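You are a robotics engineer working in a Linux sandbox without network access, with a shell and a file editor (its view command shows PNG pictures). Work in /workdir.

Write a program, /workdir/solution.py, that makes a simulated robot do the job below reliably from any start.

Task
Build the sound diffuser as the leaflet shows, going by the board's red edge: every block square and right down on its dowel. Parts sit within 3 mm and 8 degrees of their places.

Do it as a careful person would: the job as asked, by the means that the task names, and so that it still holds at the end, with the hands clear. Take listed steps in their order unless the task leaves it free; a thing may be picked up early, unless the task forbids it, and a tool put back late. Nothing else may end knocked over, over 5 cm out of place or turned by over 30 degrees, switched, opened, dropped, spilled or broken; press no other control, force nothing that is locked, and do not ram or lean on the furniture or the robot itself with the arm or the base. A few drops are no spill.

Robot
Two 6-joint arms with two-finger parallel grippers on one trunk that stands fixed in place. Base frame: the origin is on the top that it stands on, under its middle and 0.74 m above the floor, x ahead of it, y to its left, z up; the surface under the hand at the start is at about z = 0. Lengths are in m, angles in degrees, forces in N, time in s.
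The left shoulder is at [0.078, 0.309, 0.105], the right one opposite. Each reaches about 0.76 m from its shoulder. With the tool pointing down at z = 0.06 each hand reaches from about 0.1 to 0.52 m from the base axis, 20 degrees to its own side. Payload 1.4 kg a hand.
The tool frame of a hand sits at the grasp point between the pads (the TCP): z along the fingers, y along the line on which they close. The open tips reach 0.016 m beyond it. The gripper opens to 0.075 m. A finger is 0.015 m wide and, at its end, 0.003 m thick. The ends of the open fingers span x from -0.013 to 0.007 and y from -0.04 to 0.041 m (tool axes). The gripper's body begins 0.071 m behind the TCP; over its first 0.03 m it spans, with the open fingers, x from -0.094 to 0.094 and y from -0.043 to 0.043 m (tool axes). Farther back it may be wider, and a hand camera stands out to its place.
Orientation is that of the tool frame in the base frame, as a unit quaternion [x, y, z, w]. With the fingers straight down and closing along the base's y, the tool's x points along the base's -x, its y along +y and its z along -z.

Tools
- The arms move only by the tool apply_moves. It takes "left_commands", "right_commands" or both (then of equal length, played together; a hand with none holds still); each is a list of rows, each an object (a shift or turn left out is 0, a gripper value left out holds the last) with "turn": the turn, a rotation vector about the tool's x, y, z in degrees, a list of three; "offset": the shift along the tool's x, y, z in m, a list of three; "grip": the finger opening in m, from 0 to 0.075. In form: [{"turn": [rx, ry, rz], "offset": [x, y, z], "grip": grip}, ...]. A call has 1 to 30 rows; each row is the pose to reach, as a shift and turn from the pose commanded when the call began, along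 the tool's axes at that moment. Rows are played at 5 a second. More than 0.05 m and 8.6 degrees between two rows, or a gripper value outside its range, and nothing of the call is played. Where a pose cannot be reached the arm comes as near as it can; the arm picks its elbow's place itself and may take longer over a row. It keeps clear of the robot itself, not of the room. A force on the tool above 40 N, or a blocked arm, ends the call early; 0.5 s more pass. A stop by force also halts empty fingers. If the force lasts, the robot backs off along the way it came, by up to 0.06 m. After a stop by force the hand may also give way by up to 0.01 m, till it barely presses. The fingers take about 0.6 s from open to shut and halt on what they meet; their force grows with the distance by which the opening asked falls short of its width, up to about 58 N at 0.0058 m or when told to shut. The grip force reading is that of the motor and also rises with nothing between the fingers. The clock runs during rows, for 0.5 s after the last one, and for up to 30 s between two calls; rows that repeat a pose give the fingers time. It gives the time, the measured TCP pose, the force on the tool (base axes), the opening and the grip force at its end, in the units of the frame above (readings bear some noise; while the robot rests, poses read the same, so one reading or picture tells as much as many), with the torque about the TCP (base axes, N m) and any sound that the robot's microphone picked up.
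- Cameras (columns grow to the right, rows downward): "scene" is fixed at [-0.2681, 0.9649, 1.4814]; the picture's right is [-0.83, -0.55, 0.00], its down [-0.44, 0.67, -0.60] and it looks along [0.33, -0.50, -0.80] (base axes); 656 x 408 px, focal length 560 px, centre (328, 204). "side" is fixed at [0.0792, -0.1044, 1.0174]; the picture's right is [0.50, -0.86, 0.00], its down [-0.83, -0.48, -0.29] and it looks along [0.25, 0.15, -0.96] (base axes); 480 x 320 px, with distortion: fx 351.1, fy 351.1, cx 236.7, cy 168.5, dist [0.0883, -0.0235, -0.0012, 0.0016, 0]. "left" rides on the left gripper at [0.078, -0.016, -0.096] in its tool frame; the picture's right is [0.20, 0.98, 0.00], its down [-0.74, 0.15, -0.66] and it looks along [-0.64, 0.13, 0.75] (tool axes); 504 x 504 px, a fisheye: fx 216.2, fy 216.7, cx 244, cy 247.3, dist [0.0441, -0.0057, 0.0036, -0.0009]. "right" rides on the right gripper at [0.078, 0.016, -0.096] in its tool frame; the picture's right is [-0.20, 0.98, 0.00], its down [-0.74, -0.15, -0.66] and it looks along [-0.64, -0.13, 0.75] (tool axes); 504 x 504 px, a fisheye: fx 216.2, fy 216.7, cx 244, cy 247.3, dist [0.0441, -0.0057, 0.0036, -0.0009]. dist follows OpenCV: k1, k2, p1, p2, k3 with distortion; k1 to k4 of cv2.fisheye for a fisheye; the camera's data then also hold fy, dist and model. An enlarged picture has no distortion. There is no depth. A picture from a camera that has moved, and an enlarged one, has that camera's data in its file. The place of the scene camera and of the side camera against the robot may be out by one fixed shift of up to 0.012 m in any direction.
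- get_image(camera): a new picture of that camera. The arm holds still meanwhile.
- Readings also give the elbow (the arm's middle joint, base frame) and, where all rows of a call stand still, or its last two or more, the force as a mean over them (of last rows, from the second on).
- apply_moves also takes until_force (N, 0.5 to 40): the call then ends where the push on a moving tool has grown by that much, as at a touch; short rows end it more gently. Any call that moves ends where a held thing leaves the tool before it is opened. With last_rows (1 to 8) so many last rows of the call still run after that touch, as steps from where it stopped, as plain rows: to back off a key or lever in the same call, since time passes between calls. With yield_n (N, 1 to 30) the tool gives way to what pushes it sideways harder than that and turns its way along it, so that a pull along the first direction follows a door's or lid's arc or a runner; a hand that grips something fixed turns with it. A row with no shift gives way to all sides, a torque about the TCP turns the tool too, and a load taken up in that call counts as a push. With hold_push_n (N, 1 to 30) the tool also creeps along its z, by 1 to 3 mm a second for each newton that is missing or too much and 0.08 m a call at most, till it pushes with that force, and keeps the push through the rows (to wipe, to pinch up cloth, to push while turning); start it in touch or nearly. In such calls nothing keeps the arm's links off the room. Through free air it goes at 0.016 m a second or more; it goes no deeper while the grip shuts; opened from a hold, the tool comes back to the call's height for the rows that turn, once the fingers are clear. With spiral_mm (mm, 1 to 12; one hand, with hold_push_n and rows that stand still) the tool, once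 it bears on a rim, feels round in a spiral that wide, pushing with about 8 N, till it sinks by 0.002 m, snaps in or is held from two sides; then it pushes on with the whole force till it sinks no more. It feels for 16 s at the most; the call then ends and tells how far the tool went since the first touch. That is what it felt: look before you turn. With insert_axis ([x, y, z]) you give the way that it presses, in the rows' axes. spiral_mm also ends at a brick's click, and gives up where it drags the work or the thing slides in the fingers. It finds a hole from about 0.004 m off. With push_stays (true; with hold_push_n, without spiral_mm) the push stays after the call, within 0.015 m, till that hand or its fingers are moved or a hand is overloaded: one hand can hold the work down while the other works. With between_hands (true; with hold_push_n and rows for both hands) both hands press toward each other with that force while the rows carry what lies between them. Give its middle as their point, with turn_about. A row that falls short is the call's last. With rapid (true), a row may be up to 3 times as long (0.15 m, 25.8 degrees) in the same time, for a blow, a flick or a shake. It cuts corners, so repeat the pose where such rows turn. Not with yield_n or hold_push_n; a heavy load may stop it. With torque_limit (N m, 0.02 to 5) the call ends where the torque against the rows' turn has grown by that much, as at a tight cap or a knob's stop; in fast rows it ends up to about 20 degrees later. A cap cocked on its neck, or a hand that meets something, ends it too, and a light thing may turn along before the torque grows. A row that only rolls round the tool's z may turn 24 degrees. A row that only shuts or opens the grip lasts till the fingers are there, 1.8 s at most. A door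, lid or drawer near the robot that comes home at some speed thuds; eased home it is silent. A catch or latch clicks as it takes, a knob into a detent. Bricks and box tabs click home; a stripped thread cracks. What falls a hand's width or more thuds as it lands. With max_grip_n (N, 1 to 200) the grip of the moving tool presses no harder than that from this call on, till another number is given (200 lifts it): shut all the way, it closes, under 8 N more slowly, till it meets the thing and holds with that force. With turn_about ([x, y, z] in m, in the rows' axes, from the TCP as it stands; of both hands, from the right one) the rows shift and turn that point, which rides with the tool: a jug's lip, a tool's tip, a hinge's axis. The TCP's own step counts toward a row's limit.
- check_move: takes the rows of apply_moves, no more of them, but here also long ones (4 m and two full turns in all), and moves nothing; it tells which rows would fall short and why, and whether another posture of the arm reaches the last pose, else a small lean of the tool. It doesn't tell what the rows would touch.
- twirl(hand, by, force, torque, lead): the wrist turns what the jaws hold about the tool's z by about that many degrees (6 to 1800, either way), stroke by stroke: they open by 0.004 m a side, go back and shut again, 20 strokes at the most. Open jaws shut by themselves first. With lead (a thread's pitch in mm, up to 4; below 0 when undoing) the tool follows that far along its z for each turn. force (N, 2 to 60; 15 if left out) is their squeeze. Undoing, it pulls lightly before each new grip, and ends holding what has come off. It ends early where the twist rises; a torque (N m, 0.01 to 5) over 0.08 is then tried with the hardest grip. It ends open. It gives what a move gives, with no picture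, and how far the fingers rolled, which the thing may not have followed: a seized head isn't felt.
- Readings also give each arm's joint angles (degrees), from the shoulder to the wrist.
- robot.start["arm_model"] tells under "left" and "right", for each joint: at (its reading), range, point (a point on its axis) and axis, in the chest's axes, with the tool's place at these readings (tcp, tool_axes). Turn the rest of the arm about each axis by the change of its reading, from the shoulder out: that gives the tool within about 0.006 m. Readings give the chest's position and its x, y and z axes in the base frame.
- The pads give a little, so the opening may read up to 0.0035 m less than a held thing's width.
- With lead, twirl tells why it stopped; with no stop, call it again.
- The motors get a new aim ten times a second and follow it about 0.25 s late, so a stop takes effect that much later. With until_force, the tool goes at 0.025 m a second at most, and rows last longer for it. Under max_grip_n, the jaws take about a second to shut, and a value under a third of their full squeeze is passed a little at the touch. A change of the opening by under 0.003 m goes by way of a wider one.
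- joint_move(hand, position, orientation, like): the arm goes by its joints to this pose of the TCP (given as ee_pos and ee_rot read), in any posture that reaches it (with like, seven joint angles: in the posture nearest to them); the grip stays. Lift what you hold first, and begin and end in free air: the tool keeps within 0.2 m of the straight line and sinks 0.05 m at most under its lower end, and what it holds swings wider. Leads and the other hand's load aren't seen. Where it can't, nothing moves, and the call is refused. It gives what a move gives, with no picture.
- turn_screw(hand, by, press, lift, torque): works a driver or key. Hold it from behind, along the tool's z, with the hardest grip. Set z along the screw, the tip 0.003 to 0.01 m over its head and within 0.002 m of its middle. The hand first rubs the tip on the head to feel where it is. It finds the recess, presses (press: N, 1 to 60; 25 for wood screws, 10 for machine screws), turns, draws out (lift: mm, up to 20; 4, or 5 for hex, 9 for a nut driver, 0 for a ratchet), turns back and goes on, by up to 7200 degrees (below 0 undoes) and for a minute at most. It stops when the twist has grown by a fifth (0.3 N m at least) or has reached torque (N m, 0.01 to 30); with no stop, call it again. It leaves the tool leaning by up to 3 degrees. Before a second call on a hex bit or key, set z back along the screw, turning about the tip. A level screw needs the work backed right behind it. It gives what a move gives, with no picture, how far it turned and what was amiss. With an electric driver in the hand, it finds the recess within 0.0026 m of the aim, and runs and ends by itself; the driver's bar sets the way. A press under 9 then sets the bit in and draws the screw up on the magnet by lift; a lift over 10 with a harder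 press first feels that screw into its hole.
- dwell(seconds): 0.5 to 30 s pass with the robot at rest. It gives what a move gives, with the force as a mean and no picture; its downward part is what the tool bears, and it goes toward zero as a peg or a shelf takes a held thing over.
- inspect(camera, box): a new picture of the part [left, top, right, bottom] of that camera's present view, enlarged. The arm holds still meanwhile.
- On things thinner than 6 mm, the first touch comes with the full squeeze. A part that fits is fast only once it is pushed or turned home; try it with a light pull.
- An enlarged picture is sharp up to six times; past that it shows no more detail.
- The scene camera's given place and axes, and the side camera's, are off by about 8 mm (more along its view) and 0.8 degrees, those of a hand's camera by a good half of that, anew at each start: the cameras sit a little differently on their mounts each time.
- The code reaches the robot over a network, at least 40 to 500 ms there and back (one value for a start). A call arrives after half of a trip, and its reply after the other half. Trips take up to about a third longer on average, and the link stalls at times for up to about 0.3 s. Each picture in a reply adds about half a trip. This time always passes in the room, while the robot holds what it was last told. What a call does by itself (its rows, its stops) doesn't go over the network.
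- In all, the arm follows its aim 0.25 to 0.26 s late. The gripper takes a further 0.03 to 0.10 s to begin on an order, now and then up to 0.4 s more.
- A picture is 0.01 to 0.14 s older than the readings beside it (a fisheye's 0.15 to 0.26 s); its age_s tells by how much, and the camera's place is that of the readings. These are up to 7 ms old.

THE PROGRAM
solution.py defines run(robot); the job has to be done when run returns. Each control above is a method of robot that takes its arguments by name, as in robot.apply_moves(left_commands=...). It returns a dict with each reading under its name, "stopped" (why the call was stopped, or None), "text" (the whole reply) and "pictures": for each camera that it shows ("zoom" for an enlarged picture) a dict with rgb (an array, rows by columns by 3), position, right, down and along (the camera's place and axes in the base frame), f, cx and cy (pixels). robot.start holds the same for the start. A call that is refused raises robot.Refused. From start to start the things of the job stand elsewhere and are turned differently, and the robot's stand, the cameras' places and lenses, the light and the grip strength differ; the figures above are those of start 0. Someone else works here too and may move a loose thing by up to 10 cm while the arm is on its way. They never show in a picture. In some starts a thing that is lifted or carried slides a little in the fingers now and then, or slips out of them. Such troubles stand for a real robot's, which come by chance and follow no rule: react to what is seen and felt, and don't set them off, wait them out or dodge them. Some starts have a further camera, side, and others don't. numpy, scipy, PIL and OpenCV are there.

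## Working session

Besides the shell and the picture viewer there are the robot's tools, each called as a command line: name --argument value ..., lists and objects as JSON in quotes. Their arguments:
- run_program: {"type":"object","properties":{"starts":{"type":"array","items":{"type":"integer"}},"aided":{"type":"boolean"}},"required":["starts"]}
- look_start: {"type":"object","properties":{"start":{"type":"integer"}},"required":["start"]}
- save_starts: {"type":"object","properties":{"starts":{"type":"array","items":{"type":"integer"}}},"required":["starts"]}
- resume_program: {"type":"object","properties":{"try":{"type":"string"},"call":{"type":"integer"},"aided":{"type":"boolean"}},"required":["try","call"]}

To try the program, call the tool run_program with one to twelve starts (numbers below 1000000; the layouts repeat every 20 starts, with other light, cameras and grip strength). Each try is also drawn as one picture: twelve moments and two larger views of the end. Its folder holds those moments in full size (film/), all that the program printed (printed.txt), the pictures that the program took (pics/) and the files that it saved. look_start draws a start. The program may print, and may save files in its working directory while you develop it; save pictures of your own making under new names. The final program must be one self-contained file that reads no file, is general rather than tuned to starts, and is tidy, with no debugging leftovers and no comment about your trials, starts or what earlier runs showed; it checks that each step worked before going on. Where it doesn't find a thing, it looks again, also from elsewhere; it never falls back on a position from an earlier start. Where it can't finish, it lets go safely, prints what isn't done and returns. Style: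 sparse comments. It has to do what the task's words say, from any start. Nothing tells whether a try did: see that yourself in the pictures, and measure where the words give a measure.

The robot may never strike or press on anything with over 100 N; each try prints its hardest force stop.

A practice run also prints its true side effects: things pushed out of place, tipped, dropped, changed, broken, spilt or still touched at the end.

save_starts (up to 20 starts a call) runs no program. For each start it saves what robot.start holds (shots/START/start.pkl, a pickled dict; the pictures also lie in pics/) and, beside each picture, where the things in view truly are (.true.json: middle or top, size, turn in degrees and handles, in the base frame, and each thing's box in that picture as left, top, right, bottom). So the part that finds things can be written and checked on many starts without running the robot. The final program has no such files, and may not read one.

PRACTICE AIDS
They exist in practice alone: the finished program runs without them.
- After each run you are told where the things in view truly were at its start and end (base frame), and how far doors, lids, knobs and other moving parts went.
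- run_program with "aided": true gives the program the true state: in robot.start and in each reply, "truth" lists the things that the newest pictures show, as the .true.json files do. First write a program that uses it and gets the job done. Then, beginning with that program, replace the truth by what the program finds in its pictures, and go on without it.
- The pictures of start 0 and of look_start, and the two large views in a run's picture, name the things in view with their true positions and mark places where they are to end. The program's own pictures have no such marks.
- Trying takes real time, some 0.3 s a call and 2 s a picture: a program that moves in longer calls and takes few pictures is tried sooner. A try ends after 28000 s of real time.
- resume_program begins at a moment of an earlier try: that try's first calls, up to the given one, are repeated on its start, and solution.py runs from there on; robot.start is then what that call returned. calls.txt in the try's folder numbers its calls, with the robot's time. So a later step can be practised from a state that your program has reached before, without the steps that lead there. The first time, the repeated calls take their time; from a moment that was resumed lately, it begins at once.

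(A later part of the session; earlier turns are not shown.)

View /workdir/dev/s4419.png

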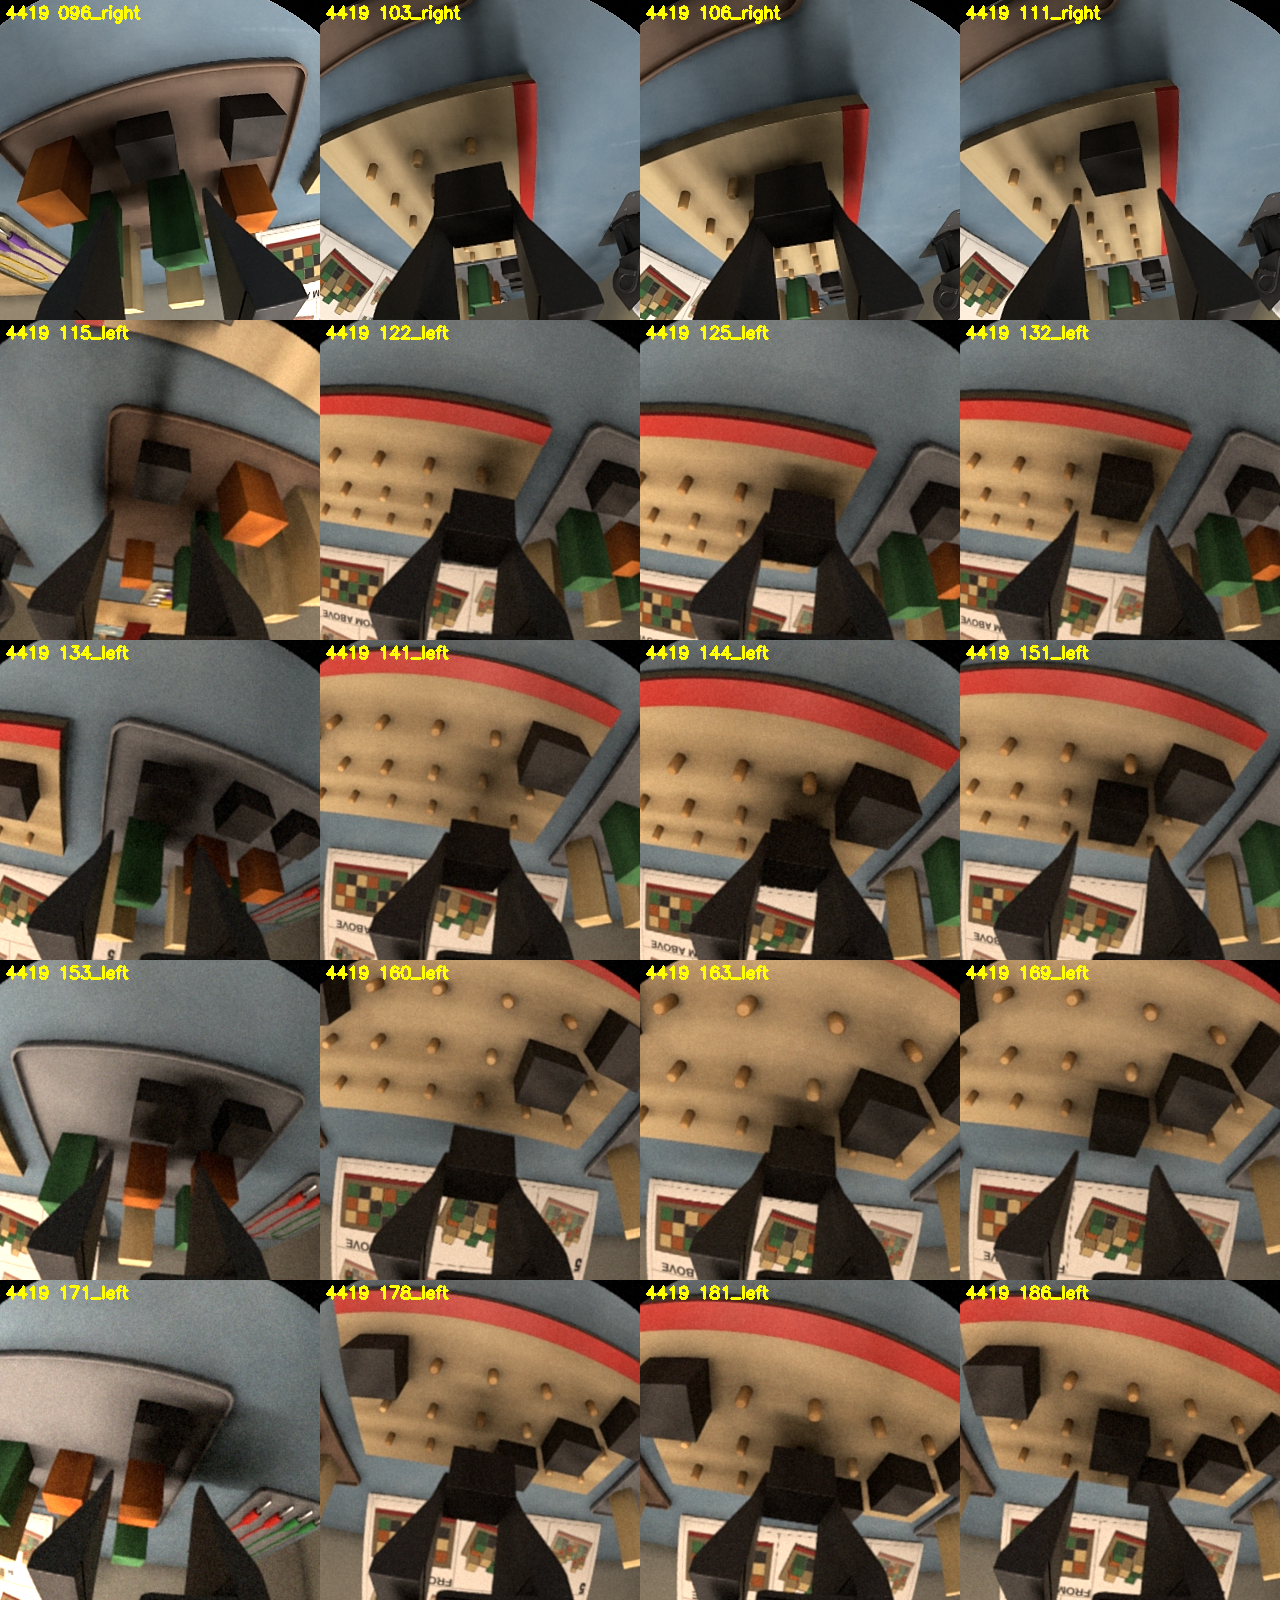

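View /workdir/runs/032_start4419/film.png

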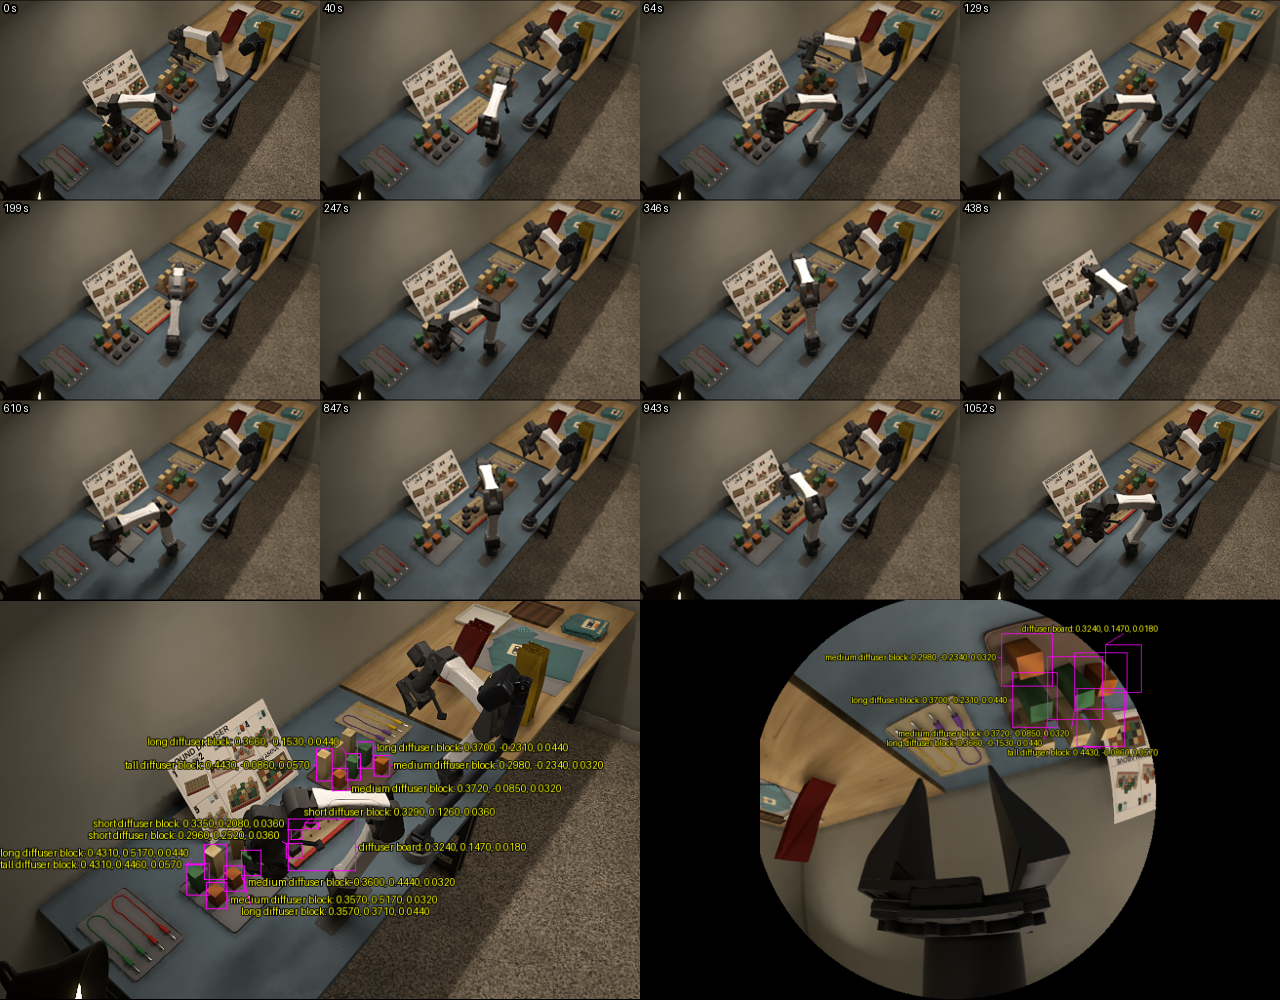

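```bash
cd /workdir; cat src/3_arm.py; python3 - <<'E'
import cv2,numpy as np
a=[cv2.imread('/workdir/runs/032_start4419/pics/%s.png'%k) for k in('025_left','026_zoom','028_left','029_zoom')]
print([x.shape for x in a])
H=max(x.shape[0] for x in a);W=max(x.shape[1] for x in a)
a=[cv2.copyMakeBorder(x,0,H-x.shape[0],0,W-x.shape[1],0) for x in a]
cv2.imwrite('/workdir/v/m.png',np.vstack([np.hstack(a[:2]),np.hstack(a[2:])]))
E
```

```text
# ---------------------------------------------------------------- an arm

MOUNTS = {"left": from_twist([0.07802, -0.01605, -0.0966, -0.59965, -0.48779, 1.30351]),
          "right": from_twist([0.07861, 0.01613, -0.09601, -0.51498, -0.63231, 1.68968])}
# A finger's outline as its hand's camera sees it; y counts from the pad.
FINGER_BACK = np.array([[3.7, 26.9, -56.2], [4.8, 7.0, -10.6], [4.4, 2.5, 16.0]]) * 1e-3
FINGER_FRONT = np.array([[4.4, 0.0, 16.0], [-5.4, -0.4, 15.5], [-18.6, -0.2, 1.7], [-56.0, 2.3, -39.6]]) * 1e-3
# Balls (x, y, z, radius) that cover a finger and the rest of the hand.
FINGER_BALLS = np.array([[-5, 1, 14, 2], [3, 1, 14, 2], [2, 3, 2, 3], [2, 4, -10, 4], [-12, 2, 5, 3], [-20, 4, -5, 5],
                         [-2, 6, -22, 7], [-2, 10, -36, 9], [-30, 6, -20, 8], [-4, 16, -54, 12], [-45, 8, -38, 10],
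                         [-28, 14, -48, 12], [-64, 12, -52, 12], [-84, 12, -56, 12]]) * 1e-3
HAND_BALLS = np.array([[-5, -40, -78, 16], [-5, 40, -78, 16], [-5, 0, -78, 16], [-80, -40, -74, 16], [-80, 0, -70, 16],
                       [-80, 40, -74, 16], [-44, 0, -100, 36], [-44, 0, -160, 36], [-105, 0, -166, 42]]) * 1e-3
# Spread of the arm's errors: its stand, joint zeros, sag at three joints, and the hand's seat.
ERROR_SPREAD = np.r_[[0.004] * 3, [0.9 * DEG] * 3, [1.5 * DEG] * 6, [1.0 * DEG] * 3, [0.002] * 3, [0.7 * DEG] * 3]
CAMERA_SPREAD = spread(1.2, 0.35)
PAD = np.array([-0.002, 0.0, 0.008])
WIDE_OPEN = 0.075
MM_DEG = np.r_[[1e3] * 3, [1 / DEG] * 3]  # DBG


def grip_width(block, hold):
    return 2 * block.half[np.abs(hold[1, :3]).argmax()]


def carried_box(T, half, hold):
    """A block held at T as a box in the tool's frame, with room for it to slide down."""
    down = -0.007 * T[2, :3].round()
    return Box(hold @ pose(p=down), half + np.abs(down))


class Trouble(Exception):
    """A step did not work."""


# The last three come of pictures that show too little to compute with.
FAILURES = (Trouble, ValueError, IndexError, cv2.error)


class Arm:
    """Poses are true ones, in the room, unless they are called read or commanded."""

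    def __init__(self, robot, hand):
        self.robot, self.hand = robot, hand
        self.mount = MOUNTS[hand]
        self.errors = np.zeros(len(ERROR_SPREAD))
        self.drift = np.eye(4)
        self.balance = np.ones(3)
        self.load = self.hold = None
        self.friction = 2.0
        self._note(robot.start)
        self.commanded = self.read

    def call(self, control, **arguments):
        try:
            return control(**arguments)
        except self.robot.Refused as refusal:
            raise Trouble(f"the robot refused ({refusal})") from None

    def _note(self, reply):
        j = np.array(reply[self.hand + "_joint angles"]) * DEG
        s = -1 if self.hand == "left" else 1
        by_joints = forward(self.hand, [s * j[0], j[1], j[3], j[4], s * (j[5] - np.pi / 2), s * j[6]])
        by_pose = pose(Rotation.from_quat(reply[self.hand + "_ee_rot"]).as_matrix())
        self.read = pose(blend(by_joints, by_pose, 0.5)[:3, :3], reply[self.hand + "_ee_pos"])
        self.opening = reply[self.hand + "_gripper_width"]
        self.force = np.array(reply[self.hand + "_force"])

    def model(self, q, errors=None):
        e = self.errors if errors is None else errors
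        wrist = np.sin(q[1] + q[2] + q[3])
        elbow = np.sin(q[1] + q[2] - ELBOW_BEND) + 0.25 * wrist
        sag = np.r_[0, e[12:15] * [np.sin(q[1]) + 0.55 * elbow, elbow, wrist], 0, 0]
        stand = pose(p=SHOULDERS[self.hand])
        return stand @ from_twist(e[:6]) @ inv(stand) @ forward(self.hand, q + e[6:12] + sag) @ from_twist(e[15:])

    def joints_for(self, T):
        read = T = inv(self.drift) @ T
        for _ in range(3):
            q = inverse(self.hand, read)
            if q[2] < 0:
                return q
            read = read @ inv(self.model(q)) @ T
        return inverse(self.hand, read)

    @property
    def joints(self):
        return inverse(self.hand, self.read)

    @property
    def T(self):
        return self.drift @ self.model(self.joints)

    def holds(self):
        return abs(self.opening - grip_width(self.load, self.hold) + 0.001) < 0.004

    def carried(self):
        return self.load and carried_box(self.T @ self.hold, self.load.half, self.hold)

    def outward(self, bearing, radius, z, tilt):
        return tool_pose(np.r_[SHOULDERS[self.hand][:2] + radius * rot_z(bearing)[:2, 0], z], bearing, tilt)

    def bearing(self, point):
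        d = point - SHOULDERS[self.hand]
        return np.arctan2(d[1], d[0])

    def clearances(self, path, opening, things, carried=None):
        """The least gap at each posture of a path round the arm and a box carried in the tool's frame."""
        finger = np.vstack([FINGER_BALLS + [0, width / 2, 0, 0] for width in {opening, min(opening, SIDE)}])
        camera = apply(self.mount, [0, 0, -0.01])
        balls = [finger, finger * [1, -1, 1, 1], HAND_BALLS, [[*camera, 0.02], [*camera * [0.5, 0.6, 1.08], 0.012]]]
        balls = np.vstack(balls + ([np.c_[carried.lattice((3, 3, 3)), np.zeros(27)]] if carried else []))
        hand = np.array([apply(self.model(q), balls[:, :3]) for q in path])
        points = np.concatenate([hand, [link_points(self.hand, q) for q in path]], 1)
        gaps = np.min([points[..., 2]] + [thing.distance(points) for thing in things], 0)
        gaps -= np.r_[balls[:, 3], np.full(points.shape[1] - len(balls), 0.04)]
        # The robot keeps clear of its own shoulder by its readings.
        as_read = np.array([apply(forward(self.hand, q), balls[:, :3]) for q in path])
        own = Post(SHOULDERS[self.hand], 0.069, 0.155).distance(as_read) - balls[:, 3]
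        return np.minimum(gaps.min(1), own.min(1))

    def within_reach(self, T):
        """Joint angles for T, leaned outward as far as the wrist needs and drawn in as far as the elbow needs."""
        for _ in range(30):
            q = self.joints_for(T)
            if joint_margin(q) > 1.5 * DEG:
                return q
            ahead, side, _ = rot_z(q[0]).T
            if q[2] < JOINT_LOW[2] + 1.5 * DEG:
                T = pose(p=-0.005 * ahead) @ T
            else:
                T = pose(Rotation.from_rotvec(-2 * DEG * side).as_matrix() @ T[:3, :3], T[:3, 3])
        return None

    def play(self, reads, grip=None, free=True, **options):
        """Commands these poses one after another and tells why the move was stopped, if it was."""
        reads = in_steps([self.commanded] + reads, 0.045, 8.2 * DEG)
        for first in range(0, len(reads), 30):
            rows = []
            for T in reads[first:first + 30]:
                v = to_twist(inv(self.commanded) @ T)
                rows.append({"offset": v[:3].tolist(), "turn": (v[3:] / DEG).tolist()})
                if grip is not None:
                    rows[-1]["grip"] = float(grip)
            reply = self.call(self.robot.apply_moves, **{self.hand + "_commands": rows}, **options)
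            self._note(reply)
            if reply["stopped"]:
                print("    STOP", self.hand, reply["stopped"])  # DBG
                self.commanded = self.read
                return reply["stopped"]
            self.commanded = T
            if free:
                # Rows count from the last command, so this makes the next ones take up part of the lag.
                self.commanded = blend(T, self.read, 0.6)
                self.friction += 0.1 * (norm(self.force) - self.friction)
        return None

    def read_for(self, T):
        q = self.joints_for(T)
        if joint_margin(q) < 0:
            raise Trouble("a pose is out of reach")
        return forward(self.hand, q)

    def line(self, *goals, step=0.02, **options):
        reads = in_steps([self.commanded, *map(self.read_for, goals)], step, 5 * DEG)
        return self.play(reads, **options)

    def move(self, *goals, **options):
        if self.line(*goals, **options):
            raise Trouble("the arm was stopped")

    def feel(self, goal, step, force=8):
        """A straight move that ends at a touch."""
        # The joints' friction shows as a force, and turns round with the motion.
        force += 2 * max(self.friction, min(norm(self.force), 5))
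        return self.line(goal, step=step, free=False, until_force=float(min(force, 30)))

    def grip(self, opening, **options):
        return self.play([self.commanded], grip=opening, free=False, **options)

    def settle(self, T, point=(0, 0, 0), tolerance=0.0005, tries=3):
        """Goes to T again and again till the given point of the tool is there."""
        for _ in range(tries):
            now = self.T
            miss = (apply(now, point) - apply(T, point)) * [1, 1, 0.3]
            if norm(miss) < tolerance and norm(to_twist(inv(now) @ T)[3:]) < 0.8 * DEG:
                break
            self.move(T)

    def rise(self, height, **options):
        """Goes straight up, and leans outward only where the wrist needs it."""
        path = [self.within_reach(raised(self.T, dz)) for dz in np.linspace(0, height, int(height / 0.012) + 2)[1:]]
        return self.play([forward(self.hand, q) for q in itertools.takewhile(lambda q: q is not None, path)], **options)

    def route(self, start, T, things, opening, carried):
        """The lowest way from the joint angles at the start to T that keeps clear of things, as joint angles."""
        goal = self.joints_for(T)
        if joint_margin(goal) < 0:
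            return None
        ends, best = (self.model(start), T), (np.inf, None)
        low = min(E[2, 3] for E in ends)
        for height in np.arange(low, max(0.3, low + 0.1), 0.02):
            vias = [self.within_reach(raised(E, height - E[2, 3])) for E in ends if height > E[2, 3] + 0.002]
            if any(q is None for q in vias):
                continue
            stops = [start, *vias, goal]
            path = np.vstack([np.linspace(a, b, int(np.abs(a - b).max() / (2 * DEG)) + 2)
                              for a, b in zip(stops, stops[1:])])
            gaps = self.clearances(path, opening, things, carried)
            gone = np.r_[0, np.cumsum(np.abs(np.diff(path, axis=0)).max(1))]
            wanted = np.minimum(0.018, np.minimum(gaps[0] + 0.05 * gone, gaps[-1] + 0.05 * (gone[-1] - gone)) - 0.003)
            if (gaps >= wanted).all():
                return path
            risk = np.exp(-gaps / 0.003).sum()
            if risk < best[0] and gaps.min() > min(gaps[0], gaps[-1], 0.004) - 0.003:
                best = (risk, path)
        return best[1]

    def travel(self, T, things, grip=None):
        self.drift = np.eye(4)
        path = self.route(inverse(self.hand, self.commanded), T, things, max(self.opening, grip or 0), self.carried())
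        if path is None:
            raise Trouble("there is no clear way")
        reads = [self.commanded] + [forward(self.hand, q) for q in path[1:]]
        steps = np.array([to_twist(inv(a) @ b) for a, b in zip(reads, reads[1:])])
        cost = np.r_[0, np.cumsum(np.maximum(norm(steps[:, :3]) / 0.032, norm(steps[:, 3:]) / (7.5 * DEG)) + 1e-6)]
        pace = np.r_[0.4, np.ones(int(cost[-1])), 0.6, 0.25]
        at = np.interp(np.cumsum(pace) / pace.sum() * cost[-1], cost, np.arange(len(reads)))
        rows = [blend(reads[int(t)], reads[int(t) + 1], t % 1) for t in at[:-1]]
        if self.play(rows + reads[-1:] * 2, grip):
            raise Trouble("the arm was stopped on its way")

    def look(self):
        reply = self.call(self.robot.get_image, camera=self.hand)
        return self.adopt(View(reply["pictures"][self.hand], self.balance))

    def zoom(self, box):
        reply = self.call(self.robot.inspect, camera=self.hand, box=[int(b) for b in box])
        return self.adopt(View(reply["pictures"]["zoom"], self.balance))

    def adopt(self, view):
        view.arm, view.opening, view.joints = self, self.opening, self.joints
        self.locate(view)
        return view

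    def locate(self, view):
        """Sets the pose of a view from this hand, and masks the hand out of it."""
        view.T = self.mount
        hand = np.zeros(view.free.shape, np.uint8)
        for side in (-1, 1):
            finger = (np.vstack([FINGER_BACK, FINGER_FRONT]) + [0, view.opening / 2, 0]) * [1, side, 1]
            root = np.vstack([finger[[0, 6]], finger[[0, 6]] - [0, 0, 0.03]])
            for part in (finger[1:6], np.vstack([finger[[1, 5]], root])):
                cv2.fillConvexPoly(hand, view.outline(part), 1)
        body = Box(pose(p=(-0.044, 0, -0.13)), (0.052, 0.07, 0.078))
        cv2.fillConvexPoly(hand, view.outline(body.lattice()), 1)
        margin = 31 if self.mount is MOUNTS[self.hand] else 7
        view.free = np.float32(view.frame > cv2.dilate(hand, np.ones((margin, margin))))
        view.T = self.drift @ self.model(view.joints) @ self.mount

    def find_fingers(self, views):
        """Learns how the camera sits on the hand from the fingers' outline in the mean of its pictures."""
        first = views[0]
        view = View({"rgb": np.mean([v.rgb for v in views], 0), "f": first.focal[0], "fy": first.focal[1],
                     "cx": first.centre[0] + 0.5, "cy": first.centre[1] + 0.5, "model": first.lens, "dist": first.dist,
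                     **dict(zip(("right", "down", "along", "position"), MOUNTS[self.hand][:3].T))})

        def marks(view, T):
            found = []
            for side, (chain, inward) in itertools.product((-1, 1), ((FINGER_BACK, -1), (FINGER_FRONT, 1))):
                points = (chain + [0, first.opening / 2, 0]) * [1, side, 1]
                found += [edge_marks(view, T, a, b, (0, side * inward, 0), SHORT) for a, b in zip(points, points[1:])]
            return np.vstack(found)

        cov = carry_spread(view.T, spread(4, 0.3))
        fit = max((Fit([view], marks, np.eye(4), cov, (reach, reach / 2, 4, 2)) for reach in (30, 20, 10)),
                  key=lambda f: f.support)
        print("  fingers", self.hand, round(fit.support, 2), (fit.twist[:3] * 1e3).round(1))  # DBG
        if fit.support > 0.6:
            self.mount = inv(fit.T) @ view.T
        return fit.support > 0.6


def calibrate(arms, sightings, board):
    """Fits the arms' errors and the board's pose to sightings (view, board in its camera, covariance)."""
    count = len(ERROR_SPREAD)
    weights = [np.linalg.cholesky(np.linalg.inv(cov + carry_spread(inv(seen), spread(0.5, 0.15)))).T
               for _, seen, cov in sightings]

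    def board_at(x):
        return board @ pose(rot_z(x[-1] * 10 * DEG), (x[-3] * 0.05, x[-2] * 0.05, 0))

    def residuals(x):
        errors = {arm: x[i * count:(i + 1) * count] * ERROR_SPREAD for i, arm in enumerate(arms)}
        to_board = inv(board_at(x))
        return np.concatenate([W @ to_twist(to_board @ v.arm.model(v.joints, errors[v.arm]) @ v.arm.mount @ seen)
                               for (v, seen, _), W in zip(sightings, weights)] + [x])

    x = np.r_[np.concatenate([arm.errors / ERROR_SPREAD for arm in arms]), 0, 0, 0]
    for loss in ("soft_l1", "cauchy"):
        x = least_squares(residuals, x, loss=loss, f_scale=2.5, max_nfev=15, ftol=1e-3).x
    for i, arm in enumerate(arms):
        arm.errors = x[i * count:(i + 1) * count] * ERROR_SPREAD
    return board_at(x)


[(504, 504, 3), (504, 504, 3), (504, 504, 3), (504, 504, 3)]
```

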